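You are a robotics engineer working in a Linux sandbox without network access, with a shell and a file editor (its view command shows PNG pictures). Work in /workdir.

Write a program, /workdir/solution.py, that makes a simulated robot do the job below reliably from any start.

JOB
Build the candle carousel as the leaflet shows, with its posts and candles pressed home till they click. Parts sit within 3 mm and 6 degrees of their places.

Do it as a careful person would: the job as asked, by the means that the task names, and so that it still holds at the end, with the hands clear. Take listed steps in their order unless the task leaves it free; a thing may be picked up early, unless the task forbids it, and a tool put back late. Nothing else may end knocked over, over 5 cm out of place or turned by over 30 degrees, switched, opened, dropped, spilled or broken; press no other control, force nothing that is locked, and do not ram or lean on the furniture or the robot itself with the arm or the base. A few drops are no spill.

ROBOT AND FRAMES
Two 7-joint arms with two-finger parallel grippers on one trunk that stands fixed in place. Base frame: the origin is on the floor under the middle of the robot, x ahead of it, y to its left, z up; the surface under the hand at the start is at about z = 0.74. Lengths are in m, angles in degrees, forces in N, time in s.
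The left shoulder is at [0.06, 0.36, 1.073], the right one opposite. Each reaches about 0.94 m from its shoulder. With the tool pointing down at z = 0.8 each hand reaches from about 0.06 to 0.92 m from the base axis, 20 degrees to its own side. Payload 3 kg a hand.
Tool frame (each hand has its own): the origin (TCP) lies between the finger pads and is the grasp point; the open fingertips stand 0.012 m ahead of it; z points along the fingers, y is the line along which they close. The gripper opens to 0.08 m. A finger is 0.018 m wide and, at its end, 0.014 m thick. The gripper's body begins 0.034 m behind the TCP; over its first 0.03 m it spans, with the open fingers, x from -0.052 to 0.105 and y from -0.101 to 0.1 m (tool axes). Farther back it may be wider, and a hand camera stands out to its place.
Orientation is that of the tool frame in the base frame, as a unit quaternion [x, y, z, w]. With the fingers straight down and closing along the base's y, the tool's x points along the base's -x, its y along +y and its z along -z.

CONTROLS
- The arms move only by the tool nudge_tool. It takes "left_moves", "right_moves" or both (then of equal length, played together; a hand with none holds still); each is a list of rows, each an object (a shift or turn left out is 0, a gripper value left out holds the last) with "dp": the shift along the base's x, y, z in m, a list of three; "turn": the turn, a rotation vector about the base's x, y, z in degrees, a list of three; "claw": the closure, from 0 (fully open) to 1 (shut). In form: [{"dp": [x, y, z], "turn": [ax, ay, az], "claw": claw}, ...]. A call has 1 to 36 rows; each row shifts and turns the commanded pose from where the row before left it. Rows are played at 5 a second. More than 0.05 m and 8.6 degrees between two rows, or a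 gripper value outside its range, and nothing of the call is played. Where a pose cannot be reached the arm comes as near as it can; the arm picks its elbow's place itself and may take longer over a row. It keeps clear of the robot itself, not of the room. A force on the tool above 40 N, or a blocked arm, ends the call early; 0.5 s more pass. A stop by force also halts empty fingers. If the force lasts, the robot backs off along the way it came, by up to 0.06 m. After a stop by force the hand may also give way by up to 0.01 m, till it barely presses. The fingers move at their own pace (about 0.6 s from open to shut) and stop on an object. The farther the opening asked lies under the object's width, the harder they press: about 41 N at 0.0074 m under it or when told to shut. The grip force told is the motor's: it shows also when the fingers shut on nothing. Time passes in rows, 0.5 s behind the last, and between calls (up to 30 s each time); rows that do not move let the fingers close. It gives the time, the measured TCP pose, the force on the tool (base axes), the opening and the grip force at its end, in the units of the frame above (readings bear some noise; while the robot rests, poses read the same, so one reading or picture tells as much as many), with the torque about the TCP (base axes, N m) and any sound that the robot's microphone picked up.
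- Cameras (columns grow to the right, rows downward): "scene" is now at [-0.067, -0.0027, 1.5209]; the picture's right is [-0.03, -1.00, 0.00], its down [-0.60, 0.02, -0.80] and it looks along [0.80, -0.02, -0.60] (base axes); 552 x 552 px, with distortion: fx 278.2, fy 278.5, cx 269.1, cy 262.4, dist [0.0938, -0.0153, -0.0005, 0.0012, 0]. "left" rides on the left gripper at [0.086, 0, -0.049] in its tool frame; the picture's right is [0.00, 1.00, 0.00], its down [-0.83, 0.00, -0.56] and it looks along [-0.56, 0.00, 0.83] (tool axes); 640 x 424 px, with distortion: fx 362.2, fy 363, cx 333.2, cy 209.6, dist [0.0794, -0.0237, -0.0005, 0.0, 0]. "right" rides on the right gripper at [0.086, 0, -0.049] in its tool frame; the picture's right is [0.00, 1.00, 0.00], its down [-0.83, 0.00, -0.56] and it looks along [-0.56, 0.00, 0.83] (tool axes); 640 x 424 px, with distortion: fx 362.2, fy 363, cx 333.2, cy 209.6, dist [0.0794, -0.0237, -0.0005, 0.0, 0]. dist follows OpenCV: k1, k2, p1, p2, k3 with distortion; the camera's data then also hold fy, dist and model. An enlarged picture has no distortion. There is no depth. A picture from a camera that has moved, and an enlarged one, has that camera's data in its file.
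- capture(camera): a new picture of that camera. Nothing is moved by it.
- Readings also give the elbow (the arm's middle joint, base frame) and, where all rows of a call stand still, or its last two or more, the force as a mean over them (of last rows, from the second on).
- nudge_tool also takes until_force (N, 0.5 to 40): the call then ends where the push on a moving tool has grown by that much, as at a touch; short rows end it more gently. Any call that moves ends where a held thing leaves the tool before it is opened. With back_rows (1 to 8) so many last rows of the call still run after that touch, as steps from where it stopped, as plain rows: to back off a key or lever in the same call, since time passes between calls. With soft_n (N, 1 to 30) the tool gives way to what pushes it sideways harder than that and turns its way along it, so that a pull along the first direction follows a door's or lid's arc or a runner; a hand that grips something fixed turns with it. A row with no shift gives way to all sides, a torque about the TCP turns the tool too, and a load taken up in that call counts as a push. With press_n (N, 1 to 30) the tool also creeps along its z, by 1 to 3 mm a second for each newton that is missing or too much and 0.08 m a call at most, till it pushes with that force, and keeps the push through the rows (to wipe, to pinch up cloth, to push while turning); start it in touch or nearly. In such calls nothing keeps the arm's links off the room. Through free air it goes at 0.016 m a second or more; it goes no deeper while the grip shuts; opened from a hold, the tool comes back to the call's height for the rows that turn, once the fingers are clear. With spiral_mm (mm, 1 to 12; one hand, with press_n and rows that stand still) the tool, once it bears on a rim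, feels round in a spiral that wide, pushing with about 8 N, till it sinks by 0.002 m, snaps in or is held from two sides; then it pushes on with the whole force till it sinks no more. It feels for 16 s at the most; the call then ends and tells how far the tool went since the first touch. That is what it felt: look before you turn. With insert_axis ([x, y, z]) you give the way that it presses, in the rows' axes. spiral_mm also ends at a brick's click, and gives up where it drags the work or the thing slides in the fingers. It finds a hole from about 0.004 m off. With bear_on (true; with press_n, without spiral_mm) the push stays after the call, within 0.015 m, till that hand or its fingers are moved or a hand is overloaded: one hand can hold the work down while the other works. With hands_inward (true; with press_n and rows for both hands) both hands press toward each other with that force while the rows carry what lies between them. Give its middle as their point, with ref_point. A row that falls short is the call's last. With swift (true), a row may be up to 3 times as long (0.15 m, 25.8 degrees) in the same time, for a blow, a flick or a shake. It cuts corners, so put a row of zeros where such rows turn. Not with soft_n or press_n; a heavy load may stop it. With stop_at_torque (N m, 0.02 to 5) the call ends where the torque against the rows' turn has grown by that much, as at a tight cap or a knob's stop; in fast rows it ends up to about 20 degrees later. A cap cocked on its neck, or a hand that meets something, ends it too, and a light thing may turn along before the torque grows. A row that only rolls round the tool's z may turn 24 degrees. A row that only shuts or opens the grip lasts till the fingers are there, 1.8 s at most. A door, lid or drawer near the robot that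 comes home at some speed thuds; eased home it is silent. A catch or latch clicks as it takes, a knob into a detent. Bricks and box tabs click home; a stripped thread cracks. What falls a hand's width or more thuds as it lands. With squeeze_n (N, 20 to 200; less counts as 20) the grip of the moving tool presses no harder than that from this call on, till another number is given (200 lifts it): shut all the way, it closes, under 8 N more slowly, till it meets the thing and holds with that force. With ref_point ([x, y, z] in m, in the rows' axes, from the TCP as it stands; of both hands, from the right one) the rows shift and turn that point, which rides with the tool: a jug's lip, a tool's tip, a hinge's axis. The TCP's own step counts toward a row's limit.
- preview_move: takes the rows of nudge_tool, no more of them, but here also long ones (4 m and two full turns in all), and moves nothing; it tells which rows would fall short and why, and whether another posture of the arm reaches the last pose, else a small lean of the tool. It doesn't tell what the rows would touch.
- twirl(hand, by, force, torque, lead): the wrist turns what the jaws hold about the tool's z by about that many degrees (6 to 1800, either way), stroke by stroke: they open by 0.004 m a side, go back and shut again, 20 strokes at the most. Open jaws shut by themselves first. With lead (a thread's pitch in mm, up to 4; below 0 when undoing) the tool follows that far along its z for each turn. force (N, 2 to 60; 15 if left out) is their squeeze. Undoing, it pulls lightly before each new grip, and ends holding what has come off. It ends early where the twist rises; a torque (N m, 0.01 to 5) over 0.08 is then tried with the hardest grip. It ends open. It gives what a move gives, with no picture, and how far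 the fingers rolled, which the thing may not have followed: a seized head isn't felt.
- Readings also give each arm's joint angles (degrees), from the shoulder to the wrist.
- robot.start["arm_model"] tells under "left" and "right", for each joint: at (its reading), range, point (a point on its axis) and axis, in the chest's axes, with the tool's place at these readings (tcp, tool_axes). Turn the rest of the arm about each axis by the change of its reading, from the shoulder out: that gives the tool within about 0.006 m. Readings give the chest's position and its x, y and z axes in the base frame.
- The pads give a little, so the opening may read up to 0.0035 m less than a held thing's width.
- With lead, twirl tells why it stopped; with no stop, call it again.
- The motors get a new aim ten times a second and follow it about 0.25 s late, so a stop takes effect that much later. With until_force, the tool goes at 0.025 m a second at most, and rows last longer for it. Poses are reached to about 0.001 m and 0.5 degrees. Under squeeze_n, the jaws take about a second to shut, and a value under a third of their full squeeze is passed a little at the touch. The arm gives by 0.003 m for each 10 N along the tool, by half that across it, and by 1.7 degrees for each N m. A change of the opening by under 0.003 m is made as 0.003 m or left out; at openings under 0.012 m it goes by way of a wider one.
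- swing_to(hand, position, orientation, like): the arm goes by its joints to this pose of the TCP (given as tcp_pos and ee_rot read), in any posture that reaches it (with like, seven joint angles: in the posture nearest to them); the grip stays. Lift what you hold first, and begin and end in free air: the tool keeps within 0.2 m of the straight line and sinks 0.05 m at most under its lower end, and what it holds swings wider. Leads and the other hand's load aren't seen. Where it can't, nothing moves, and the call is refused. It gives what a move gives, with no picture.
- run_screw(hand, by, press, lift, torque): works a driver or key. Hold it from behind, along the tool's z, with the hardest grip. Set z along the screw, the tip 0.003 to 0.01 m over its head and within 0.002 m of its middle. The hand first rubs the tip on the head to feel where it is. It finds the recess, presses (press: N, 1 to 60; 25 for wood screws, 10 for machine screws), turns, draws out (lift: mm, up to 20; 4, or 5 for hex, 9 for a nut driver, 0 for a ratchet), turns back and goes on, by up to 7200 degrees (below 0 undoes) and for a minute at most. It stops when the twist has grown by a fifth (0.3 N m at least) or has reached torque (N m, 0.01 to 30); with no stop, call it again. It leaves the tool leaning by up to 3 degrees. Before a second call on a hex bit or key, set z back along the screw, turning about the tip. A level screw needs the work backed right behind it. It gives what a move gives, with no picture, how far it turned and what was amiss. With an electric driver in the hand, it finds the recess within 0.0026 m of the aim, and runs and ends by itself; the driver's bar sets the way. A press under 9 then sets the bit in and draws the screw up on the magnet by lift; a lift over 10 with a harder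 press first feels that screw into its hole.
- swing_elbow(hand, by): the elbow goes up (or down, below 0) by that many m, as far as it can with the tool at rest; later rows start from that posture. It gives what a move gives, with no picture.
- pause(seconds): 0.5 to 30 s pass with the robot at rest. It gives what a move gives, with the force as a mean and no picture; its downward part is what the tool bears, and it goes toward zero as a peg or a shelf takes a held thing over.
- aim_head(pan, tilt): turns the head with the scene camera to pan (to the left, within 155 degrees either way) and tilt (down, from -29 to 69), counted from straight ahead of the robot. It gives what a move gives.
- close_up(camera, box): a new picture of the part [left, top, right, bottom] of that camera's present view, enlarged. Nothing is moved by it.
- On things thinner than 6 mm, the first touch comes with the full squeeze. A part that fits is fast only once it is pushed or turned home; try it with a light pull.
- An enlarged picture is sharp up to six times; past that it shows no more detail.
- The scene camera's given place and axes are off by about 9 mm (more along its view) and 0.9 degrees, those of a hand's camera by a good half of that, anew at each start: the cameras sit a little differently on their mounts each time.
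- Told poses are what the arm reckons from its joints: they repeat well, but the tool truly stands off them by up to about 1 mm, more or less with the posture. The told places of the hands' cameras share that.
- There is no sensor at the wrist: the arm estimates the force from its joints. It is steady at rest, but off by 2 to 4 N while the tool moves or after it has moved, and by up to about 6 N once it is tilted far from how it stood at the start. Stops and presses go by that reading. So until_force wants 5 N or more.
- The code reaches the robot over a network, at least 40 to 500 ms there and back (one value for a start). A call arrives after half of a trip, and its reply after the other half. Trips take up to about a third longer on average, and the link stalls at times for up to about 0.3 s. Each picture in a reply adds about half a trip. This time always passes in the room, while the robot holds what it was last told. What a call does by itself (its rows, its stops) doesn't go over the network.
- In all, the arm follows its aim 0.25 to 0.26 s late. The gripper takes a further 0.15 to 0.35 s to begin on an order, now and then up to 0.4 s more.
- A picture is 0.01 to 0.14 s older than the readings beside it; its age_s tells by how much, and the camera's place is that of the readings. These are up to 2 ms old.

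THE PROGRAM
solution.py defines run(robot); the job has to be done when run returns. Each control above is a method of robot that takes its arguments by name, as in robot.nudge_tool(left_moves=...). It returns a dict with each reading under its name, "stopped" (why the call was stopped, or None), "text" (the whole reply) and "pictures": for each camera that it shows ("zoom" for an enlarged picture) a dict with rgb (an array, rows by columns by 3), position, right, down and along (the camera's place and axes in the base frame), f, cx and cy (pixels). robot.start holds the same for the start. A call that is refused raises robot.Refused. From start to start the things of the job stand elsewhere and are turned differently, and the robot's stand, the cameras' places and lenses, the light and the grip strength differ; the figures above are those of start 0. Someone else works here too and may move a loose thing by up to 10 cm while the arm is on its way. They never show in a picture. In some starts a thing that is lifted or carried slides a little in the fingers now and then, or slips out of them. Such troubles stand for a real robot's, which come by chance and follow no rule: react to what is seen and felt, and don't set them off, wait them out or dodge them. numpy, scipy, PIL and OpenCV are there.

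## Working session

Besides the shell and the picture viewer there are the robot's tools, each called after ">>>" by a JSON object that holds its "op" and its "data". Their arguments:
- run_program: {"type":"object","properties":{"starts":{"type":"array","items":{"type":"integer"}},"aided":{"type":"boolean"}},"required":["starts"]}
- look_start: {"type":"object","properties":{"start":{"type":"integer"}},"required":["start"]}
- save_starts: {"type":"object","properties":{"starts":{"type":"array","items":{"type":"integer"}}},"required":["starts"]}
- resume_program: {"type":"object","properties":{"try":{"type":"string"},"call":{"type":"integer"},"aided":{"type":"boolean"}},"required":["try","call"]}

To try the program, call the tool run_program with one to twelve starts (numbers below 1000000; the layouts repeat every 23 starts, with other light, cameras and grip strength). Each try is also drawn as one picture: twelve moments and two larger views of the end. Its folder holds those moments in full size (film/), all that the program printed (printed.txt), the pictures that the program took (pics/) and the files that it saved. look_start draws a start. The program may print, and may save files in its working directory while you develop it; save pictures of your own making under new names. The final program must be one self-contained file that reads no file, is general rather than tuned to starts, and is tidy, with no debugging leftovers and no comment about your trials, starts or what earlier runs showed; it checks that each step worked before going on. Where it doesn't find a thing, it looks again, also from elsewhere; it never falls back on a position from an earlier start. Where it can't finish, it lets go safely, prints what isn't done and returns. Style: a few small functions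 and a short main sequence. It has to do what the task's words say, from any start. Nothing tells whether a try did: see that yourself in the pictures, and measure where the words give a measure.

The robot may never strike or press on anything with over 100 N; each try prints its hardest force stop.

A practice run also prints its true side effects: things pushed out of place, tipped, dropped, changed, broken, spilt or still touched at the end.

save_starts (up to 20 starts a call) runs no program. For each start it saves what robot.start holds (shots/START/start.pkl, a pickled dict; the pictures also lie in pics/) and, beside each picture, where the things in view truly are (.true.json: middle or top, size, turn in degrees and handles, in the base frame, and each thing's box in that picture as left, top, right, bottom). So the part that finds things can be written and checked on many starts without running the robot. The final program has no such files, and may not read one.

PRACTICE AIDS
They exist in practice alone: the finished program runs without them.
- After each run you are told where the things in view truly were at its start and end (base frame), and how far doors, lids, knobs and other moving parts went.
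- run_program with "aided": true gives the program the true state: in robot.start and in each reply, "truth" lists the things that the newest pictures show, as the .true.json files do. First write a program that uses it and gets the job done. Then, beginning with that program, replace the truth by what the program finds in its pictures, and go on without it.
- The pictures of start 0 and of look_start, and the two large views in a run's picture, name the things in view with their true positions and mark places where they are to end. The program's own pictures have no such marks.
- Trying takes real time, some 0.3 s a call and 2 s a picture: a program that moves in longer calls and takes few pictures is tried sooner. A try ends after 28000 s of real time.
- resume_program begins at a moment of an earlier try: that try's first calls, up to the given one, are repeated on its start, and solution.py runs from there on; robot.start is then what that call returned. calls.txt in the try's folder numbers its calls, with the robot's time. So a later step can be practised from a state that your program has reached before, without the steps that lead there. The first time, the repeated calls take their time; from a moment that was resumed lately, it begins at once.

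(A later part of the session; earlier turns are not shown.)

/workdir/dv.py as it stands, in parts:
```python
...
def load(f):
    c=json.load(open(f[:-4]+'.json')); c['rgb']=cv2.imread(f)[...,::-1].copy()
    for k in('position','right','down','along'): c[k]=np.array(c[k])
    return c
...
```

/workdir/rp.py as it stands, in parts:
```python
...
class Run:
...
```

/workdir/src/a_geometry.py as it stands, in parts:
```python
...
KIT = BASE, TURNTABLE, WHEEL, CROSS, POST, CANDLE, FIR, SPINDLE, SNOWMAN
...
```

```bash
cd /workdir; cat src/e_job.py
```

```text
# ---------------------------------------------------------------- choosing how to take and bring a part

GAPE = 20 * MM            # how much wider than a part the fingers open
HOVER = 0.06              # height of the last look before a grasp
WORK_X = 0.60             # where the base is in easy reach of both hands
FROM_ABOVE = grid(range(0, 360, 15), range(-20, 31, 10))    # grasps, as yaw and pitch in the part's frame
PLUMB = grid(range(0, 360, 15), [0])
ASLANT = grid([0], range(35, 56, 5))                        # of a fallen part, to set it upright
ACROSS = (0, 70), (0, 90), (180, -90), (180, -110)          # of a fallen part, to carry it as it lies


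@dataclass(eq=False)
class Seat:
    on: Kind
    place: tuple          # in mm, on the part that carries it
    filled: bool = False

    def pose(self, bench):
        return bench.all_of(self.on)[0].pose @ frame(np.multiply(self.place, MM)) @ turned("z", 45)


def effort(hand, pose, shape, cloud):
    """What it costs to bring the open hand down to a pose: the arm's strain and the nearness of things."""
    strain = max(hand.strain(pose), hand.strain(raised(pose, 0.12)))
    if strain == np.inf or shape.lowest(pose) < TABLE:
        return np.inf
    balls = hand.forearm(pose)
    tall = cloud[cloud[:, 2] > balls[:, 2].min() - 0.1]
    gap = min(cdist(balls, tall).min(initial=1), balls[:, 2].min() - MAT) - FOREARM
    near = cloud[(cloud[:, 2] > pose[2, 3] - 0.07) & (norm(cloud[:, :2] - pose[:2, 3], axis=1) < 0.22)]
    gap = min(gap, *(shape.distance(apply(inv(raised(pose, height)), near)) for height in (0, 0.03, 0.06, 0.09)))
    return strain + (max(0.018 - gap, 0) / 0.006) ** 2 if gap > MM else np.inf


def grasps(part, ways, height=None):
    """The tool's poses in a part's frame; over a fallen part they keep the hand clear of what it lies on."""
    shape = hand_shape(part.kind.width + GAPE)
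    for yaw, pitch in ways:
        tool = part.pose @ frame((0, 0, height or part.kind.grip)) @ tool_attitude(yaw, pitch)
        dip = max(part.shape.lowest(part.pose) + 1.5 * MM - shape.lowest(tool), 0)
        if dip < 0.011:
            yield yaw, pitch, inv(part.pose) @ raised(tool, dip)


def seat_period(kind):
    """The turns by which a part may differ on its seat; 0: any."""
    return 90 if kind is CROSS else 0


def best_placing(bench, hand, part, seat, grasp):
    """The least effort to bring a part held by grasp to a seat, and the tool's pose there."""
    shape, cloud = hand_shape(part.kind.width + GAPE * 0.6), bench.cloud(but=part)
    poses = [seat.pose(bench) @ turned("z", yaw) @ grasp for yaw in range(0, 360, seat_period(part.kind) or 15)]
    return min(((effort(hand, pose, shape, cloud), pose) for pose in poses), key=first)


def choose(bench, kind, seats):
    """The hand, part, grasp and seat for the next move, if there is one; the hardest seat comes first."""
    shape, picks, plans = hand_shape(kind.width + GAPE), {}, []
    for part in bench.loose(kind):
        cloud, ways = bench.cloud(but=part), grasps(part, ASLANT if part.fallen else FROM_ABOVE)
        for hand, (yaw, pitch, grasp) in itertools.product(bench.hands, ways):
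            cost, key = effort(hand, part.pose @ grasp, shape, cloud), (hand, pitch, yaw % (seat_period(kind) or 15))
            if cost < picks.get(key, [np.inf])[0]:
                picks[key] = cost, hand, part, grasp
    for seat in seats:
        best = (np.inf,)
        for cost, hand, part, grasp in sorted(picks.values(), key=first):
            if cost < best[0] and (total := cost + best_placing(bench, hand, part, seat, grasp)[0]) < best[0]:
                best = total, hand, part, grasp, seat
        if best[0] < np.inf:
            plans.append(best)
    return max(plans, key=lambda plan: -plan[0] if plan[2].fallen else plan[0])[1:] if plans else None


def choose_detour(bench, part, seats):
    """The hand, grasp and free spot by way of which a part that cannot go straight to a seat gets there."""
    shape, cloud = hand_shape(part.kind.width + GAPE), bench.cloud(but=part)
    if part.fallen:
        laid, later_ways = Part(part.kind, part.shape.lying()), ASLANT
        ways = [grasp for share in (0.3, 0.5, 0.7) for *_, grasp in grasps(part, ACROSS, share * part.shape.height)]
    else:
        laid, later_ways = Part(part.kind, np.eye(4)), PLUMB[:2]
        ways = [grasp for *_, grasp in grasps(part, PLUMB)]
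    now = [(effort(hand, part.pose @ grasp, shape, cloud), hand, grasp) for hand in bench.hands for grasp in ways]
    later = [(min(best_placing(bench, hand, part, seat, grasp)[0] for seat in seats), hand, grasp)
             for hand in bench.hands for *_, grasp in grasps(laid, later_ways)]

    def easiest(options, pose):
        return min(((cost + effort(hand, pose @ grasp, shape, cloud), hand, grasp)
                    for cost, hand, grasp in sorted(options, key=first)[:5]), key=first)

    plans = []
    for pose in bench.free_places(laid, cloud):
        if (onward := easiest(later, pose)[0]) < np.inf:
            cost, hand, grasp = easiest(now, pose)
            plans.append((cost + onward + 5 * apart(pose, part.pose), hand, grasp, pose))
    cost, *plan = min(plans, key=first, default=[np.inf])
    if cost == np.inf:
        raise Trouble(f"no hand can bring a {part.kind.name} to its seat")
    return plan


# ---------------------------------------------------------------- handling

def fetch(bench, hand, part, grasp):
    """Takes hold of a part, after making sure that it is still there."""
    if hand.twisted:
        hand.park()
    hand.set_opening(part.kind.width + GAPE)
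    bench.travel(hand, raised(part.pose @ grasp, HOVER))
    hand.go(raised(part.pose @ grasp, HOVER), until_force=8)
    if fit_resting([hand.look()], part, bench.parts, doubt=8 * MM) < SEEN:
        raise Trouble(f"the {part.kind.name} is not where it was")
    hand.go(raised(part.pose @ grasp, HOVER - 0.01))
    hand.go(part.pose @ grasp, until_force=8)
    hand.set_opening(0)
    part.pass_to(hand)
    part.taken_from, part.gripped = part.pose, part.local
    if not hand.holds(part):
        raise Trouble(f"the fingers missed the {part.kind.name}")


def fit_held(bench, views, part, swings, freedom):
    """Measures how a part sits in the fingers, where it may have slid along its axis or swung."""
    hand = part.carrier
    if not hand.holds(part):
        raise Trouble(f"the {part.kind.name} slipped out")
    pivot = hand.pose @ nearest_twin(frame(rotation=part.gripped[:3, :3]), np.eye(4), 0)
    starts = [hand.pose @ turned("y", swing) @ part.gripped @ frame((0, 0, -slide * MM))
              for swing, slide in grid(swings, (0, 2, 4, 6, 8, 10, 13, 16, 20, -3))]
    if best_fit(views, [part], bench.parts, starts, lambda: pivot, freedom) < 0.33:
        part.local = part.gripped
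        raise Trouble(f"the {part.kind.name} is not seen in the fingers")


def measure_held(bench, hand, part):
    """Measures a held part and the work in one picture."""
    view = hand.look()
    fit_held(bench, [view], part, [0], (0.5, 0.6, 2, 1, 0.5, 3))
    bench.locate_work([view])


def inspect(bench, hand, part):
    """Shows a held part to the other hand's camera too, which sees how it leans in the fingers."""
    other, grasp = bench.hands[hand.name == "left"], inv(part.local)
    shown = frame((0.5, 0.08 * hand.side, 0.96)) @ turned("z", -spin(grasp))
    bench.travel(hand, shown @ grasp)
    hand.go(shown @ grasp)
    other.go(frame(part.middle) @ tool_attitude(-90 * other.side, 35) @ frame((0.08, 0, -0.2)))
    views = [hand.look(), other.look()]
    views[1].hand = Body(hand_shape(hand.opening), hand.pose)
    fit_held(bench, views, part, (0, 6, -6, 12, -12, 20, -20), (2, 0.6, 2, 1, 5, 3))
    part.gripped = part.local


def seated(bench, part, seat):
    """The pose on its seat that is nearest to the part's present one."""
    return nearest_twin(seat.pose(bench), part.pose, seat_period(part.kind))


def align(bench, hand, part, seat, height):
    """Brings a held part onto its seat's axis, as the camera sees both, and tells whether it is there."""
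    for _ in range(4):
        if not hand.move(raised(seated(bench, part, seat), height) @ inv(part.local), until_force=8):
            return False
        measure_held(bench, hand, part)
        error = inv(seated(bench, part, seat)) @ part.pose
        if norm(error[:2, 3]) < 0.6 * MM and lean(error) < 0.8 or norm(error[:2, 3]) > 0.01:
            break
    return norm(error[:2, 3]) < 2 * MM and lean(error) < 3


def insert(bench, hand, part, seat, feel):
    """Lowers a held part onto its seat, if need be feeling for the hole; tells whether it went all the way."""
    hand.heard = ""
    stops = [mouth + 8 * MM for mouth in part.kind.mouths] + [0]
    for above, below in zip(stops, stops[1:]):
        if not align(bench, hand, part, seat, above):
            return False
        target = raised(seated(bench, part, seat), below)
        hand.move(raised(target, above - below - 2 * MM) @ inv(part.local))
        hand.move(raised(target, -2 * MM) @ inv(part.local), until_force=7)
        if feel and hand.holds(part) and part.pose[2, 3] > target[2, 3] + 3 * MM:
            hand.play([{}] * 5, press_n=10, spiral_mm=4, insert_axis=[0, 0, -1])
        if not hand.holds(part) or part.pose[2, 3] > target[2, 3] + 3 * MM:
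            return False
    return True


def press_home(hand):
    """Pushes ever harder till the part clicks, and tells whether it did."""
    step, pushed = 3 * MM, 0
    while "snap" not in hand.heard:
        if pushed > 0.03 or not hand.play([{"dp": [0, 0, -step]}]):
            return "snap" in hand.heard
        pushed += step
    hand.play([{"dp": [0, 0, pushed]}])
    return True


def put(bench, hand, part, seat):
    """Brings a held part to its seat and home."""
    for attempt in range(4):
        if attempt == 2 or attempt == 0 and lean(part.taken_from) > 15:
            inspect(bench, hand, part)
        cost, pose = best_placing(bench, hand, part, seat, inv(part.local))
        if cost == np.inf:
            break
        expected = seat.pose(bench)
        bench.travel(hand, raised(pose, part.kind.mouths[0] + 0.02))
        measure_held(bench, hand, part)
        if apart(seat.pose(bench), expected) < 0.01 and insert(bench, hand, part, seat, feel=attempt > 0):
            if not part.kind.clicks or press_home(hand):
                return
    raise Trouble(f"the {part.kind.name} does not go onto its seat")


def release(hand, part):
    hand.set_opening(part.kind.width + GAPE * 0.6)
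    part.pass_to(None)
    hand.go(raised(hand.pose, HOVER))


def set_down(bench, hand, part, pose):
    """Lowers a held part at a pose till it touches, and lets go of it."""
    bench.travel(hand, raised(pose, 0.01) @ inv(part.local))
    hand.move(raised(pose, -8 * MM) @ inv(part.local), until_force=7)
    release(hand, part)


def confirm(bench, hand, part, seat):
    """Makes sure that a part has stayed on its seat, and counts it to the work from now on."""
    view = hand.look()
    bench.locate_work([view])
    part.pose = seated(bench, part, seat)
    mark, target = fit_resting([view], part, bench.parts), seated(bench, part, seat)
    if mark < SEEN or apart(part.pose, target) > 3 * MM or lean(part.pose, target) > 5:
        raise Trouble(f"the {part.kind.name} did not stay on its seat")
    part.pose = target
    part.pass_to(bench.all_of(seat.on)[0])
    seat.filled = True


def free_hands(bench):
    """Puts back what the hands hold, and opens them."""
    for part in [part for part in bench.parts if part.carrier in bench.hands]:
        hand = part.carrier
        if part.kind is not BASE and hand.holds(part):
            set_down(bench, hand, part, part.taken_from)
        else:
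            part.pose = part.pose if part.kind is BASE else part.taken_from
            release(hand, part)


def draw_base_near(bench, views):
    """Slides the base over bare table till its far side is in reach too."""
    base, ring = bench.base, np.c_[around(0.125, 36), np.full(36, TABLE)]

    def drawback(shift):
        points = ring + (*base.pose[:2, 3] + shift, 0)
        bare = [view.lookup(view.masks["grey"], view.pixels(points[view.shows(points, bench.parts)])) for view in views]
        return 30 * (1 - np.concatenate(bare).mean()) + 25 * shift[0] + 10 * abs(shift[1])

    if base.pose[0, 3] < WORK_X + 0.03:
        return
    shift = min(grid(np.arange(WORK_X - base.pose[0, 3], 0, 0.01), np.arange(-0.04, 0.041, 0.005)), key=drawback)
    cup = min(around(86 * MM, 4), key=lambda at: apply(base.pose, (*at, 0))[0])
    shape, cloud, slide = hand_shape(BASE.width + GAPE), bench.cloud(but=base), frame((*shift, 0))
    ways = [(hand, frame((*cup, 0)) @ grasp) for hand in bench.hands
            for *_, grasp in grasps(base, PLUMB)]
    costs = [sum(effort(hand, move @ base.pose @ grasp, shape, cloud) for move in (np.eye(4), slide))
             for hand, grasp in ways]
    if shift[0] < -0.02 and min(costs) < np.inf:
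        hand, grasp = ways[np.argmin(costs)]
        fetch(bench, hand, base, grasp)
        hand.move(slide @ hand.pose, stride=0.008, until_force=15)
        release(hand, base)
        bench.locate_work([hand.look()])


# ---------------------------------------------------------------- the job

def leaflet():
    """The steps in their order: a kind of part, and the seats that it may take."""
    pegs = [Seat(TURNTABLE, (x, y, 6)) for x, y in around(31, 3)]
    return [(TURNTABLE, [Seat(BASE, (0, 0, 24))]),
            (FIR, pegs),
            (SNOWMAN, pegs),
            (POST, [Seat(BASE, (x, y, 20)) for x, y in around(66, 4, 45)]),
            (CROSS, [Seat(BASE, (0, 0, 125))]),
            (SPINDLE, [Seat(BASE, (0, 0, 36))]),
            (CANDLE, [Seat(BASE, (x, y, 23)) for x, y in around(86, 4)]),
            (WHEEL, [Seat(BASE, (0, 0, 168))])]


def build_in(bench, kind, seats):
    """Brings one part to one of the seats or, where no hand can, to a spot from which one can."""
    if plan := choose(bench, kind, seats):
        hand, part, grasp, seat = plan
        fetch(bench, hand, part, grasp)
        put(bench, hand, part, seat)
        release(hand, part)
        confirm(bench, hand, part, seat)
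    else:
        part = bench.loose(kind)[0]
        hand, grasp, spot = choose_detour(bench, part, seats)
        fetch(bench, hand, part, grasp)
        set_down(bench, hand, part, spot)
        bench.survey()


def do_step(bench, kind, seats):
    """Builds in all parts of a kind; after a mishap it looks the table over and tries again."""
    unsure = bool(bench.missing())
    for _ in range(kind.count + 9):
        free = [seat for seat in seats if not seat.filled]
        try:
            if unsure:
                free_hands(bench)
                hints = [Part(kind, seat.pose(bench) @ way) for seat in free for way in attitudes(kind, False)]
                draw_base_near(bench, bench.survey(hints))
            build_in(bench, kind, free)
            unsure = False
        except Trouble as trouble:
            print(f"Trying again: {trouble}.")
            unsure = True
            for hand in bench.hands:
                hand.mishaps.append(hand.pose)
        if not bench.unbuilt(kind):
            return
    raise Trouble(f"too many tries with a {kind.name}")


def run(robot):
    bench = Bench(robot)
    try:
        bench.find_base()
        for kind, seats in leaflet():
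            do_step(bench, kind, seats)
        print("The carousel is built.")
    except (Trouble, robot.Refused) as trouble:
        undone = ", ".join(f"{bench.unbuilt(kind)} x {kind.name}" for kind, _ in leaflet() if bench.unbuilt(kind))
        print(f"Stopped: {trouble}. Not in place: {undone}.")
    with suppress(Trouble, robot.Refused):
        free_hands(bench)
    for hand in bench.hands:
        with suppress(Trouble, robot.Refused):
            hand.park()
```

```bash
cd /workdir; cat dev_tail.py; echo ------; cat t_ik.py; echo ------; cat mkres.py; echo -----; cat ed.py lg.sh ev.py rp.py
```

```text
# ================= development only
import pickle as _pk, time as _tm, traceback as _tb, sys as _sys
np.set_printoptions(precision=1, suppress=True, linewidth=220)
_F = None; _LOG = []; _R = None; _VIEWS = []
def _log(*a):
    print('%4d %6.1f' % (len(_LOG), _R.t), *a, file=_F, flush=True)
def _p(T):
    return '%s lean %.1f spin %.0f' % (T[:3, 3] * 1e3, lean(T), spin(T))
class _Proxy:
    def __init__(s, r): s.r = r; s.start = r.start; s.Refused = r.Refused; s.t = 0; s.truth = {}
    def __getattr__(s, n):
        def call(**k):
            out = getattr(s.r, n)(**k)
            s.t = out.get('t', s.t)
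            keep = dict(out); keep['pictures'] = {c: dict(v, rgb=cv2.imencode('.png', v['rgb'])[1]) for c, v in out.get('pictures', {}).items()}
            _LOG.append((n, k, keep))
            if out.get('truth'): s.truth = out['truth']
            if out.get('stopped') or 'heard' in out['text']:
                h = 'left' if 'left_moves' in k else 'right'
                _log('   ->', (out.get('stopped') or '')[:110], [x for x in out['text'].split('\n') if 'heard' in x], out.get(h + '_tcp_pos'), out.get(h + '_contact_force'), out.get(h + '_gripper_width'))
            return out
        return call
def _vs(part):
    ts = [t for t in _R.truth if part.kind.name in t['name']]
    if not ts: return ''
    d = min((part.middle - t['centre'] for t in ts), key=norm)
    return 'vs truth %s' % (d * 1e3)
def _wrap(owner, name, after=None, before=None):
    f = owner[name] if isinstance(owner, dict) else getattr(owner, name)
    def g(*a, **k):
        if before: before(*a, **k)
        t0 = _tm.process_time()
        try: r = f(*a, **k)
        except Trouble as e:
            _log('TROUBLE in', name, e); raise
        if after: after(r, _tm.process_time() - t0, *a, **k)
        return r
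    if isinstance(owner, dict): owner[name] = g
    else: setattr(owner, name, g)
_G = globals(); _B = []
def _alook(v, dt, hand):
    _VIEWS.append(dict(call=len(_LOG), hand=hand.name, cam=v.pose, tool=hand.pose, opening=hand.opening, white=hand.white,
        parts=[(p.kind.name, p.pose, None if p.carrier is None else 'hand' if isinstance(p.carrier, Hand) else p.carrier.kind.name) for p in _B[0].parts]))
    _VIEWS[-1]['stands'] = [([k.name for k in KIT if k.stand is s.shape][0], s.pose) for s in _B[0].stands]
    _R.lastview = v
_wrap(Bench, '__init__', lambda r, dt, b, robot: _B.append(b))
_wrap(Hand, 'look', _alook)
_wrap(Hand, 'calibrate', lambda r, dt, h, b: _log('calibrated', h.name, h.mount[:3, 3] * 1e3, Rotation.from_matrix(h.mount[:3, :3]).as_rotvec(degrees=True) * 10, _p(b.pose), _vs(b)))
def _asurvey(views, dt, b, hints=()):
    _log('survey %d views %.0fs' % (len(views), dt))
    for p in b.parts: _log('    ', p.kind.name, _p(p.pose), '%.2f' % agreement(views, [p], b.parts), 'seated' if p.carrier else _vs(p))
_wrap(Bench, 'survey', _asurvey)
_wrap(Bench, 'locate_work', lambda r, dt, b, views: _log('   work', _p(b.base.pose), '%.2f' % agreement(views, [b.base], b.parts), _vs(b.base), *['tt %s %.2f' % (_p(t.local), agreement(views, [t], b.parts)) for t in b.all_of(TURNTABLE) if t.carrier is b.base and not b.all_of(POST)[0].carrier]))
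_wrap(_G, 'choose', lambda r, dt, b, k, s: _log('CHOOSE none') if r is None else _log('CHOOSE %.0fs' % dt, r[0].name, r[1].kind.name, _p(r[1].pose), '| tool', _p(r[1].pose @ r[2]), '| seat', np.array(r[3].place)))
_wrap(_G, 'choose_detour', lambda r, dt, b, p, s: _log('DETOUR %.0fs' % dt, r[0].name, p.kind.name, _p(p.pose), '| tool', _p(p.pose @ r[1]), '| to', _p(r[2])))
_wrap(_G, 'inspect', lambda r, dt, b, h, p: _log('   inspected', _p(p.local), '%.2f' % agreement([_R.lastview], [p], b.parts), _vs(p), '%.1fs' % dt))
_wrap(_G, 'fetch', lambda r, dt, b, h, p, g: _log('  fetched', _p(p.pose), _vs(p), 'w %.1f' % (h.opening * 1e3), 'local', _p(p.local)))
_wrap(_G, 'measure_held', lambda r, dt, b, h, p: _log('   held', _p(p.local), '%.2f' % agreement([_R.lastview], [p], b.parts), 'w %.1f' % (h.opening * 1e3), _vs(p), '%.1fs' % dt))
_wrap(_G, 'align', lambda r, dt, b, h, p, s, z: _log('  aligned', r, _p(inv(seated(b, p, s)) @ p.pose), '| tool', _p(h.pose)))
_wrap(_G, 'insert', lambda r, dt, b, h, p, s, feel: _log('  inserted', r, _p(inv(seated(b, p, s)) @ p.pose)))
_wrap(_G, 'press_home', lambda r, dt, h: _log('  pressed', r))
_fr = fit_resting; _last = {}
def fit_resting(views, part, scene, **k):
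    before = part.pose; m = _fr(views, part, scene, **k)
    if part in scene and len(views) == 1: _log('   rest', part.kind.name, 'moved', (part.pose - before)[:3, 3] * 1e3, 'lean %.1f' % lean(part.pose), '%.2f' % m, _vs(part))
    return m
_wrap(_G, 'confirm', lambda r, dt, b, h, p, s: _log('DONE', p.kind.name))
_wrap(_G, 'put'); _wrap(_G, 'draw_base_near', lambda r, dt, b, v: _log('base at', _p(b.base.pose)))
_DROP = {}
_put = put
def put(bench, hand, part, seat):
    if _DROP.get(part.kind.name, 0) > 0:
        _DROP[part.kind.name] -= 1
        rng = np.random.default_rng(int(abs(_R.start['left_tcp_pos'][0] * 1e4 + len(_LOG))))
        hand.go(raised(hand.pose, rng.uniform(0.05, 0.15)))
        hand.go(frame((*rng.uniform(-0.02, 0.02, 2), 0)) @ hand.pose @ turned('y', rng.uniform(-4, 4)))
        _log('DROPPING', part.kind.name, _p(part.pose))
        hand.set_opening(0.05); hand.play([{}] * 5); hand.set_opening(0)
        raise Trouble('dropped on purpose')
    return _put(bench, hand, part, seat)
_run = run
def run(robot):
    global _F, _R
    _F = open('log.txt', 'w'); _R = _Proxy(robot)
    try: _run(_R)
    except Exception:
        _tb.print_exc(file=_F); _F.flush(); raise
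    finally:
        _log('END cpu %.0f' % _tm.process_time())
        _pk.dump(dict(start={k: v for k, v in robot.start.items()}, log=_LOG, views=_VIEWS), open('log.pkl', 'wb'))
------
from rp import *
def wrist(side, pose):
    shoulder=np.array([.06,.36*side,1.073])
    z, flange = pose[:3, 2], apply(pose, (0, 0, -0.207))
    out = np.zeros(3)
    for _ in range(6):
        arm = flange - 0.088 * out - shoulder
        hinge, length = unit(np.cross((0, 0, 1), arm)), norm(arm)
        bend = np.arccos(min((length ** 2 + 0.0476) / (0.786 * length), 1)) + 0.212
        ahead = (np.cos(bend) * arm + np.sin(bend) * np.cross(hinge, arm)) / length
        out = unit(ahead - (ahead @ z) * z)
    j6=np.degrees(np.arccos(ahead@z)); j5=np.degrees(np.arccos(np.clip(unit(np.cross(ahead,z))@hinge,-1,1)))
    j7=np.degrees(np.arctan2(out@pose[:3,1],-out@pose[:3,0]))
    return length,j5,j6,j7
if __name__=='__main__':
  for name in ('016_start3','018_start6'):
    R=Run(name);last=None
    for c,v in R.views.items():
        o=R.log[c-2][2];h=v['hand'];s=1 if h=='left' else -1
        if h+'_joint angles' not in o: continue
        if lean(v['tool'])<162 and (last is None or apart(last,v['tool'])>.08): print(c,h,P(v['tool']),np.array(o[h+'_joint angles']).round(),np.round(wrist(s,v['tool']),2));last=v['tool']
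------
"""mkres.py run call [extra.py]: dev build that goes on from the state logged at the last look at or before call"""
import sys,os
from rp import *
R=Run(sys.argv[1]);call=int(sys.argv[2])
hands={}
for c,v in R.views.items():
    if c>call: break
    pic=R.log[c-1][2]['pictures']; pic=pic.get(v['hand'])
    last=v
    if pic is None: continue
    axes=Rotation.from_matrix(np.c_[pic["right"],pic["down"],pic["along"]]).as_matrix()
    hands[v['hand']]=((inv(frame(apply(v['tool'],CAMERA),axes))@v['cam']).tolist(),np.array(v['white']).tolist())
parts=[(n,T.tolist(),car if car!='hand' else last['hand']) for n,T,car in last['parts']]
stands=[(n,T.tolist()) for n,T in last.get('stands') or [(n,T) for v in R.views.values() if len(v['parts'])==16 for n,T,_ in v['parts'] if KN[n].stand][:9]]
os.system('./mk.sh dev')
open('solution.py','a').write(f'''

_HANDS={hands!r}
_PARTS={parts!r}
_STANDS={stands!r}
def _resume(robot):
    r=robot.pause(seconds=0.5)
    robot.start=dict(r,pictures={{n:dict(rgb=np.zeros((9,9,3),np.uint8)) for n in ('left','right')}})
    bench,steps=Bench(robot),leaflet()
    for h in bench.hands: h.posture=[5,-10,5,135,0,57,10]; h.mount,h.white=np.array(_HANDS[h.name][0]),np.array(_HANDS[h.name][1])
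    bench.parts=[Part([k for k in KIT if k.name==n][0],np.array(T)) for n,T,_ in _PARTS]
    for p,(n,T,car) in zip(bench.parts,_PARTS):
        if car in ('left','right'): p.pass_to([h for h in bench.hands if h.name==car][0])
        elif car: p.pass_to([q for q in bench.parts if q.kind.name==car][0])
    bench.stands=[Body([k for k in KIT if k.name==n][0].stand,np.array(T)) for n,T in _STANDS]
    for kind,seats in steps:
        for s in seats:
            for p in bench.all_of(kind):
                if norm((p.pose-s.pose(bench))[:3,3])<0.006 and p.carrier not in bench.hands:
                    s.filled=True; p.pass_to(bench.all_of(s.on)[0])
    return bench,steps
def _run(robot):
    bench,steps=_resume(robot)
    try:
        for kind,seats in steps:
            if bench.unbuilt(kind): do_step(bench,kind,seats)
        print('built')
    except Trouble as e: print('stopped',e)
''')
if len(sys.argv)>3: open('solution.py','a').write(open(sys.argv[3]).read())
-----
def sub(path, old, new, n=1):
    s=open(path).read()
    assert s.count(old)>=1, (path, old)
    open(path,'w').write(s.replace(old,new) if n==0 else s.replace(old,new,n))
def between(path, a, b, new):
    s=open(path).read(); i=s.index(a); j=s.index(b,i) if b else len(s)
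    open(path,'w').write(s[:i]+new+s[j:])
A,B,C,D,E=['/workdir/src/%s.py'%n for n in ('a_geometry','b_vision','c_hand','d_bench','e_job')]
#!/bin/bash
# lg.sh run from to : log lines without survey listings and work lines
awk -v a=$2 -v b=$3 '$1>=a && $1<=b' /workdir/runs/$1/log.txt | grep -v -E "^ *[0-9]+ +[0-9.]+      |${4:-   work}" | sed -e 's/the force on the tool changed by as much as was asked; the commanded pose now li/touch/' -e 's/stopped in row/row/' -e 's/  */ /g' | cut -c1-180
"""ev.py run...: true slides, drops and moves, merged with the troubles in the log"""
from rp import *
from scipy.optimize import linear_sum_assignment
import re
def events(name):
    R=Run(name);items=[];ev=[]
    for call,(n,k,o) in enumerate(R.log,1):
        if not o.get('truth') or 'left_tcp_pos' not in o: continue
        tools={h:frame(o[h+'_tcp_pos'],Rotation.from_quat(o[h+'_ee_rot']).as_matrix()) for h in ('left','right')}
        for nm in {t['name'] for t in o['truth']}:
            ts=[t for t in o['truth'] if t['name']==nm];old=[i for i in items if i['name']==nm]
            pred=[apply(tools[i['in']],i['loc']) if i['in'] else i['c'] for i in old]
            a,b=linear_sum_assignment(cdist(pred,[t['centre'] for t in ts])) if old else ([],[])
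            for j in range(len(ts)):
                if j not in b: items.append(dict(name=nm,c=np.array(ts[j]['centre']),tilt=0,**{'in':None}))
            for i,j in zip(a,b):
                it,t=old[i],ts[j];c=np.array(t['centre']);tilt=t.get('tilt',0)
                h=[h for h in tools if o[h+'_grasp_force']>10 and o[h+'_gripper_width']>0.004 and norm(apply(inv(tools[h]),c)[:2])<(0.1 if 'base' in nm and norm(apply(inv(tools[h]),c)[2]-0.019)<0.005 else 0.025 if 'fir' in nm or 'snow' in nm or 'turnt' in nm or 'cross' in nm or 'wheel' in nm else 0.04) and abs(apply(inv(tools[h]),c)[1])<(0.1 if 'base' in nm else 0.008) and abs(apply(inv(tools[h]),c)[2]-0.02)<(0.05 if 'spind' in nm else 0.03)]
                h=h[0] if h else None
                if h:
                    loc=apply(inv(tools[h]),c)
                    if it['in']!=h: it['loc']=loc;it['tilt']=tilt
                    elif norm(loc-it['loc'])>0.0022 or abs(tilt-it['tilt'])>2:
                        ev.append((call,'** SLID %s %s tilt %s->%s z %.0f w %.1f'%(nm,(loc-it['loc'])*1e3,it['tilt'],tilt,c[2]*1e3,o[h+'_gripper_width']*1e3)));it['loc']=loc;it['tilt']=tilt
                    it['c']=c
                elif it['in']:
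                    d=c-apply(tools[it['in']],it['loc'])
                    if norm(d)>0.004: ev.append((call,'** FELL %s %s now %s tilt %s'%(nm,d*1e3,c*1e3,tilt)))
                    it['c']=c;it['tilt']=tilt
                elif (norm(c-it['c'])>0.003 or abs(tilt-it['tilt'])>2):
                    ev.append((call,'** MOVED %s %s now %s tilt %s'%(nm,(c-it['c'])*1e3,c*1e3,tilt)));it['c']=c;it['tilt']=tilt
                it['in']=h
    for l in open(R.dir+'/log.txt'):
        if re.search('TROUBLE|(inserted|pressed|aligned) False|limit|heard: (?!snap)|END',l): ev.append((int(l.split()[0]),' '.join(l.split()[2:])[:110]))
    last=None
    for c,e in sorted(ev,key=first):
        if 'TROUBLE' in e and last and last[0]==c and 'TROUBLE' in last[1]: continue
        print(c,re.sub(' +',' ',e));last=c,e
for n in sys.argv[1:]: print('==',n);events(n)
import pickle,sys,glob,time
exec(''.join(open(f).read() for f in sorted(glob.glob('/workdir/src/*.py'))))
np.set_printoptions(precision=1,suppress=True,linewidth=200)
KN={k.name:k for k in KIT}
def P(T): return '%s lean %.1f spin %.0f'%(T[:3,3]*1e3,lean(T),spin(T))
class Run:
    def __init__(s,name):
        s.dir=glob.glob(f'/workdir/runs/{name}*')[0];d=pickle.load(open(s.dir+'/log.pkl','rb'));s.log=d['log'];s.views={v['call']:v for v in d['views']};s.start=d['start']
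    def view(s,call):
        v=s.views[call];c=dict(s.log[call-1][2]['pictures'][v['hand']]);c['rgb']=cv2.imdecode(c['rgb'],1)
        V=View(c,v['cam'],v['white'],Body(Shape(boxes=fingers(v['opening'])),v['tool']));V.rgb=c['rgb'];V.truth=s.log[call-1][2].get('truth',[]);V.call=call
        parts=[Part(KN[n],T) for n,T,_ in v['parts']]
        for p,(n,T,car) in zip(parts,v['parts']):
            if car=='hand': p.pass_to(V.hand)
            elif car: p.pass_to([q for q in parts if q.kind.name==car][0])
        return V,parts
def draw(V,parts,show=None,z=1,box=None,lines=True):
    im=cv2.resize(V.rgb,None,fx=z,fy=z,interpolation=cv2.INTER_CUBIC)[...,::-1].copy()
    for p in (parts if show is None else show) if lines else []:
        for u in V.outline(p,parts)[1]: cv2.circle(im,tuple(np.round((u+.5)*z-.5).astype(int).tolist()),0 if z<3 else 1,(0,255,0),-1)
    if box is not None: im=im[max(0,int(box[1]*z)):int(box[3]*z),max(0,int(box[0]*z)):int(box[2]*z)]
    im=im[::-1,::-1].copy();cv2.putText(im,str(V.call),(4,16),0,.5,(0,255,255),1);return im
def tile(ims,cols,out='/tmp/m.png'):
    H=max(i.shape[0] for i in ims);W=max(i.shape[1] for i in ims);M=np.zeros(((len(ims)+cols-1)//cols*H,cols*W,3),np.uint8)
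    for k,i in enumerate(ims): M[k//cols*H:k//cols*H+i.shape[0],k%cols*W:k%cols*W+i.shape[1]]=i
    cv2.imwrite(out,M)
def vs(V,part):
    ts=[t for t in V.truth if part.kind.name in t['name']]
    return min((part.middle-t['centre'] for t in ts),key=norm)*1e3 if ts else np.full(3,np.nan)
def zoomview(R,call,k):
    V,parts=R.view(call);c=dict(R.log[call-1+k][2]['pictures']['zoom']);c['rgb']=cv2.imdecode(c['rgb'],1)
    Z=View(c,V.pose,R.views[call]['white'],V.hand);Z.rgb=c['rgb'];Z.truth=V.truth;Z.call=call+k;return Z,parts,V
if __name__=='__main__':
    R=Run(sys.argv[1]);tile([draw(*R.view(int(c.rstrip('n'))),lines=not c.endswith('n')) for c in sys.argv[2:]],2)
```

```bash
cd /workdir; cat t_plan.py t_surv.py t_det.py; ls runs/018_start5 runs/018_start5/film shots
```

```text
from rp import *
import json,types
def fake(s):
    st=pickle.load(open(f'shots/{s}/start.pkl','rb'));T=json.load(open(f'shots/{s}/pics/000_scene.true.json'))['things']
    b=Bench(types.SimpleNamespace(start=st))
    for k in KIT:
        for t in T:
            if k.name in t['name']: b.parts.append(Part(k,frame((*t['centre'][:2],t['foot_top_z'][0]))@turned('z',t['yaw']+(45 if k is CROSS else 0))))
    return b
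for s in map(int,sys.argv[1:]):
    b=fake(s)
    if b.missing(): print(s,'missing',[k.name for k in b.missing()])
    x=max(.6,min(p.pose[0,3] for p in b.all_of(CANDLE))+.005);b.base.pose=frame((x-b.base.pose[0,3],0,0))@b.base.pose;out=[]
    for kind,seats in leaflet():
        while b.unbuilt(kind):
            try: h,p,g,q=choose(b,kind,[q for q in seats if not q.filled])
            except TypeError as e: out.append('!!'+kind.name);break
            tool=p.pose@g;c1=effort(h,tool,hand_shape(p.kind.width+GAPE),b.cloud(but=p));p.carrier=h;c2,pose=best_placing(b,h,p,q,g);p.carrier=None
            p.pose=pose@inv(g);p.pass_to(b.all_of(q.on)[0]);q.filled=True
            out.append('%s:%s%.0f %.0f+%.0f'%(p.kind.name[:3],h.name[0],180-lean(tool),c1,c2)+(' y%.0f'%(tool[1,3]*100) if tool[1,3]*h.side<0 else ''))
    print(s,' | '.join(out))
"""t_surv.py run firstcall kind: offline survey on logged views from firstcall on, with the part of that kind nearest a fall removed"""
from rp import *
import types
def offline(R,calls,drop):
    Vs=[R.view(c) for c in calls];views=[v for v,_ in Vs];parts=Vs[0][1]
    b=Bench(types.SimpleNamespace(start=R.start));b.parts=parts
    for p in list(parts):
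        if p.carrier is None and p.kind.name in drop: parts.remove(p)
    b.stands=[Body(p.kind.stand,p.pose) for p in parts if p.kind.stand]
    it=iter(views);b.overview=lambda lo:[next(it) for _ in range(4)]
    adm=b.admit
    def admit(g,v,e):
        n=len(b.parts);t=time.time();adm(g,v,e)
        rest=sorted([(agreement(v,[p],b.parts),p) for p in g if p.kind.name in drop and all(norm(p.middle-o.middle)>.016 for o in b.parts)],key=first,reverse=True)[:2]
        print(' admit',e,len(g),[(p.kind.name,P(p.pose),round(agreement(v,[p],b.parts),2),vs(v[-1],p)) for p in b.parts[n:]],'| rivals',[(round(m,2),P(p.pose)) for m,p in rest])
    b.admit=admit;t=time.time()
    try: b.survey()
    except (StopIteration,RuntimeError,Trouble) as e: print('failed',e)
    print('%.0fs'%(time.time()-t));return b,views
if __name__=='__main__':
    R=Run(sys.argv[1]);calls=[c for c in R.views if c>=int(sys.argv[2])][:12];print(calls)
    b,views=offline(R,calls,sys.argv[3:])
from rp import *
import types
def bench_at(R,call):
    V,parts=R.view(call);b=Bench(types.SimpleNamespace(start=R.start));b.parts=parts
    b.stands=[Body(KN[n].stand,T) for n,T in R.views[call]['stands']]
    steps=leaflet()
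    for kind,seats in steps:
        for s in seats:
            for p in b.all_of(kind):
                if p.carrier is not None and norm((p.pose-s.pose(b))[:3,3])<0.006: s.filled=True
    return b,dict(steps),V
if __name__=='__main__':
    R=Run(sys.argv[1]);b,steps,V=bench_at(R,int(sys.argv[2]));kind=KN[sys.argv[3]];part=[p for p in b.loose(kind) if p.fallen][0]
    shape,cloud=hand_shape(kind.width+GAPE),b.cloud(but=part)
    for h in b.hands:
        print(h.name,'aslant',[(int(pi),round(h.strain(part.pose@g),1),round(effort(h,part.pose@g,shape,cloud),1)) for y,pi,g in grasps(part,ASLANT)])
        print(h.name,'across',[(s,int(pi),round(effort(h,part.pose@g,shape,cloud),1)) for s in (.3,.5,.7) for y,pi,g in grasps(part,ACROSS,s*kind.shape.height)])
        laid=Part(kind,kind.shape.lying())
        print(h.name,'place',[(int(pi),[round(best_placing(b,h,part,s,g)[0],1) for s in steps[kind] if not s.filled]) for y,pi,g in grasps(laid,ASLANT)])
    tile([draw(V,b.parts,z=2)],1)
runs/018_start5:
calls.txt
film
film.png
log.pkl
log.txt
pics
printed.txt
solution.py

runs/018_start5/film:
00_0s.png
01_24s.png
02_71s.png
03_98s.png
04_126s.png
05_215s.png
06_270s.png
07_372s.png
08_462s.png
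09_575s.png
10_793s.png
11_864s.png

shots:
0
1
10
11
2
3
4
5
6
7
8
9
```

```bash
cd /workdir; python - <<'E'
from rp import *
import json
R=Run('018_start6')
for h in ('left','right'):
    m=R.start['arm_model'][h]
    print(h,[j['range'] for j in m['joints']] if 'joints' in m else m.keys())
for s in range(12):
    T=json.load(open(f'shots/{s}/pics/000_scene.true.json'))['things']
    c=np.array([t['centre'] for t in T if any(k.name in t['name'] for k in KIT[1:]) and 'leaflet' not in t['name']])
    st=np.array([t['centre'] for t in T if any(k.name in t['name'] for k in KIT if k.stand)])
    print(s,len(c),(c.min(0)[:2]*100).round(),(c.max(0)[:2]*100).round(),'stands',(st.min(0)[:2]*100).round(),(st.max(0)[:2]*100).round())
E
grep -n -E "limit|short|blocked" runs/018_start6/log.txt | cut -c1-220 | head -8; grep -n -E "limit|short|blocked" runs/018_start5/log.txt | cut -c1-220 | head -8; python t_ik.py
```

```text
left dict_keys(['at', 'range', 'point', 'axis', 'slides', 'tcp', 'tool_axes'])
right dict_keys(['at', 'range', 'point', 'axis', 'slides', 'tcp', 'tool_axes'])
0 15 [ 56. -35.] [82. 39.] stands [ 56. -35.] [82. 38.]
1 15 [ 62. -35.] [86. 39.] stands [ 62. -35.] [86. 38.]
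2 15 [ 55. -40.] [82. 34.] stands [ 55. -40.] [82. 33.]
3 15 [ 50. -39.] [76. 34.] stands [ 50. -39.] [76. 33.]
4 15 [ 50. -25.] [79. 49.] stands [ 50. -25.] [79. 48.]
5 15 [ 50. -32.] [78. 44.] stands [ 50. -32.] [78. 43.]
6 15 [ 59. -36.] [87. 38.] stands [ 59. -36.] [87. 38.]
7 15 [ 50. -38.] [79. 40.] stands [ 50. -38.] [79. 39.]
8 15 [ 60. -31.] [87. 43.] stands [ 60. -31.] [87. 43.]
9 15 [ 56. -25.] [82. 49.] stands [ 56. -25.] [82. 48.]
10 15 [ 51. -30.] [79. 44.] stands [ 51. -30.] [79. 44.]
11 15 [ 60. -33.] [86. 38.] stands [ 60. -33.] [86. 38.]
135: 286  509.1    -> stopped in row 13 (right hand): the force on the tool passed its limit at 40 N (the readings are from after th [] [0.798, -0.5223, 1.0519] [-4.2, -0.8, 3.8] 0.0439
6 left [527.2 192.1 836.8] lean 159.9 spin 45 [  1.  20.  15. 130.  19.  42.  45.] [  0.5  26.1  43.3 -39.6]
41 left [493.   79.5 990.5] lean 130.0 spin 0 [-47. -37.  90. 155.  11.  -9.  44.] [   0.4   97.2   25.9 -121.5]
43 right [ 500.1 -101.6 1106.2] lean 145.2 spin 90 [-20. -17.  38. 132.  52.  61. -98.] [  0.4  41.4  53.1 -91.6]
48 left [592.5  -2.9 990.2] lean 136.8 spin -118 [-102.  -53.  105.   99.   87.  101. -130.] [  0.6  47.7  67.3 118.9]
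51 left [592.9  -4.6 820.7] lean 136.8 spin -118 [-108.  -66.  117.   98.   97.   93. -139.] [  0.6  54.6  57.  131.5]
25 left [682.  -29.9 979.7] lean 155.0 spin 25 [ 21.  34.  19.  90. -41.  52.  85.] [  0.6  29.4  48.  -78.8]
299 left [580.7 312.5 822.1] lean 135.6 spin -149 [  13.   21.   -5.  135. -116.   27.  -31.] [  0.4 116.   28.6  31.8]
308 left [492.7  80.  991.2] lean 124.5 spin 0 [-55. -34. 108. 149.  63. -18.  -0.] [   0.4  106.    30.6 -131.1]
310 right [ 500.  -100.7 1106.7] lean 145.2 spin 90 [ 56. -16. -31. 134.  32.  49. -85.] [  0.4  41.3  53.6 -91.6]
317 left [632.8  34.2 990.6] lean 124.1 spin -29 [-123.  -24.  148.  131.  -17.  -30.   24.] [   0.5  128.5    6.7 -131.5]
```

```bash
cd /workdir; python - <<'E'
from rp import *
R=Run('018_start6')
for h in ('left','right'):
    m=R.start['arm_model'][h]
    print(h,m['range'],m['at'])
for c in range(316,332):
    n,k,o=R.log[c-1]
    print(c,n,o.get('stopped'),o.get('left_tcp_pos'),o.get('left_joint angles'),[l[:200] for l in o['text'].split('\n') if 'short' in l or 'reach' in l])
E
./lg.sh 018_start6 296 345
```

```text
left [[-164.0, 164.0], [-99.0, 99.0], [-164.0, 164.0], [6.0, 174.0], [-164.0, 164.0], [-33.0, 179.0], [-209.0, 119.0]] [5.63, 8.82, 5.49, 111.74, -1.05, 59.36, 11.49]
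right [[-164.0, 164.0], [-99.0, 99.0], [-164.0, 164.0], [6.0, 174.0], [-164.0, 164.0], [-33.0, 179.0], [-209.0, 119.0]] [12.7, 17.5, 5.29, 101.0, -1.8, 61.62, 18.64]
316 nudge_tool None [0.6328, 0.0342, 0.9906] [-123.2, -24.1, 147.5, 131.1, -17.0, -29.7, 23.8] []
317 capture None None None []
318 nudge_tool None [0.6219, 0.0821, 0.9908] [-152.4, -25.6, 163.1, 102.2, -120.2, -32.8, 98.4] ['left hand out of reach, approached as far as the arm can: row 4 (row 4: joint 3, 6 at its end (1 is at the shoulder); short by 0.005 m and 3.0 degrees)']
319 nudge_tool None [0.6213, 0.0825, 0.9901] [-152.3, -25.6, 163.1, 102.5, -120.2, -32.7, 98.4] ['left hand out of reach, approached as far as the arm can: row 1 (row 1: joint 3, 6 at its end (1 is at the shoulder); short by 0.012 m and 7.0 degrees)']
320 nudge_tool None [0.6206, 0.0833, 0.9902] [-152.1, -25.6, 162.7, 102.3, -120.6, -32.9, 98.5] ['left hand out of reach, approached as far as the arm can: row 1 (row 1: joint 3, 6 at its end (1 is at the shoulder); short by 0.012 m and 7.0 degrees)']
321 nudge_tool None [0.6196, 0.0843, 0.9895] [-152.3, -25.4, 163.0, 102.9, -120.2, -32.7, 97.9] ['left hand out of reach, approached as far as the arm can: row 1 (row 1: joint 3, 6 at its end (1 is at the shoulder); short by 0.012 m and 7.0 degrees)']
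322 nudge_tool None [0.6189, 0.0852, 0.9891] [-151.9, -25.4, 162.5, 102.6, -121.0, -33.1, 98.2] ['left hand out of reach, approached as far as the arm can: row 1 (row 1: joint 3, 6 at its end (1 is at the shoulder); short by 0.012 m and 7.0 degrees)']
323 nudge_tool None [0.6187, 0.0862, 0.9891] [-152.0, -25.4, 162.5, 102.7, -120.9, -33.1, 98.0] ['left hand out of reach, approached as far as the arm can: row 1 (row 1: joint 3, 6 at its end (1 is at the shoulder); short by 0.012 m and 7.0 degrees)']
324 nudge_tool None [0.6175, 0.0869, 0.9883] [-151.4, -25.3, 161.9, 102.8, -121.6, -33.0, 98.5] ['left hand out of reach, approached as far as the arm can: row 1 (row 1: joint 3, 6 at its end (1 is at the shoulder); short by 0.012 m and 7.0 degrees)']
325 nudge_tool None [0.6166, 0.0879, 0.9884] [-151.0, -25.3, 161.5, 102.7, -122.1, -33.4, 98.5] ['left hand out of reach, approached as far as the arm can: row 1 (row 1: joint 3, 6 at its end (1 is at the shoulder); short by 0.012 m and 7.0 degrees)']
326 nudge_tool None [0.6156, 0.0888, 0.9881] [-151.0, -25.1, 161.5, 103.1, -122.0, -33.2, 98.3] ['left hand out of reach, approached as far as the arm can: row 1 (row 1: joint 3, 6 at its end (1 is at the shoulder); short by 0.012 m and 7.0 degrees)']
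327 nudge_tool None [0.6148, 0.0895, 0.9878] [-150.6, -25.2, 161.0, 102.8, -122.7, -33.6, 98.6] ['left hand out of reach, approached as far as the arm can: row 1 (row 1: joint 3, 6 at its end (1 is at the shoulder); short by 0.012 m and 7.0 degrees)']
328 nudge_tool None [0.6138, 0.0903, 0.9867] [-150.7, -25.0, 161.2, 103.3, -122.4, -33.4, 98.0] ['left hand out of reach, approached as far as the arm can: row 1 (row 1: joint 3, 6 at its end (1 is at the shoulder); short by 0.012 m and 7.0 degrees)']
329 nudge_tool None [0.6133, 0.0913, 0.9861] [-153.0, -24.7, 164.0, 103.2, -124.4, -32.5, 98.8] ['left hand out of reach, approached as far as the arm can: row 1 (row 1: joint 3, 6 at its end (1 is at the shoulder); short by 0.012 m and 7.0 degrees)']
330 nudge_tool None [0.6119, 0.0922, 0.9867] [-152.6, -24.6, 163.6, 103.2, -124.7, -32.8, 98.8] ['left hand out of reach, approached as far as the arm can: row 1 (row 1: joint 3, 6 at its end (1 is at the shoulder); short by 0.012 m and 7.0 degrees)']
331 nudge_tool None [0.6112, 0.0933, 0.9855] [-152.9, -24.4, 163.7, 103.7, -124.4, -32.6, 98.2] ['left hand out of reach, approached as far as the arm can: row 1 (row 1: joint 3, 6 at its end (1 is at the shoulder); short by 0.012 m and 7.0 degrees)']
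 299 685.9 rest fir moved [-1. -0.1 -0.2] lean 98.7 0.80 vs truth [ 0.7 -0.4 -0.3]
 302 691.5 fetched [607. 328.6 759.8] lean 98.7 spin -149 vs truth [-2.3 -1.4 -1.3] w 19.2 local [21.4 -0.3 23.8] lean 124.6 spin 0
 310 708.0 inspected [25.1 0.3 24.1] lean 124.0 spin -1 0.83 vs truth [-0.4 -0.7 0.4] 4.7s
 317 724.5 TROUBLE in measure_held the fir is not seen in the fingers
 317 724.5 TROUBLE in put the fir is not seen in the fingers
```

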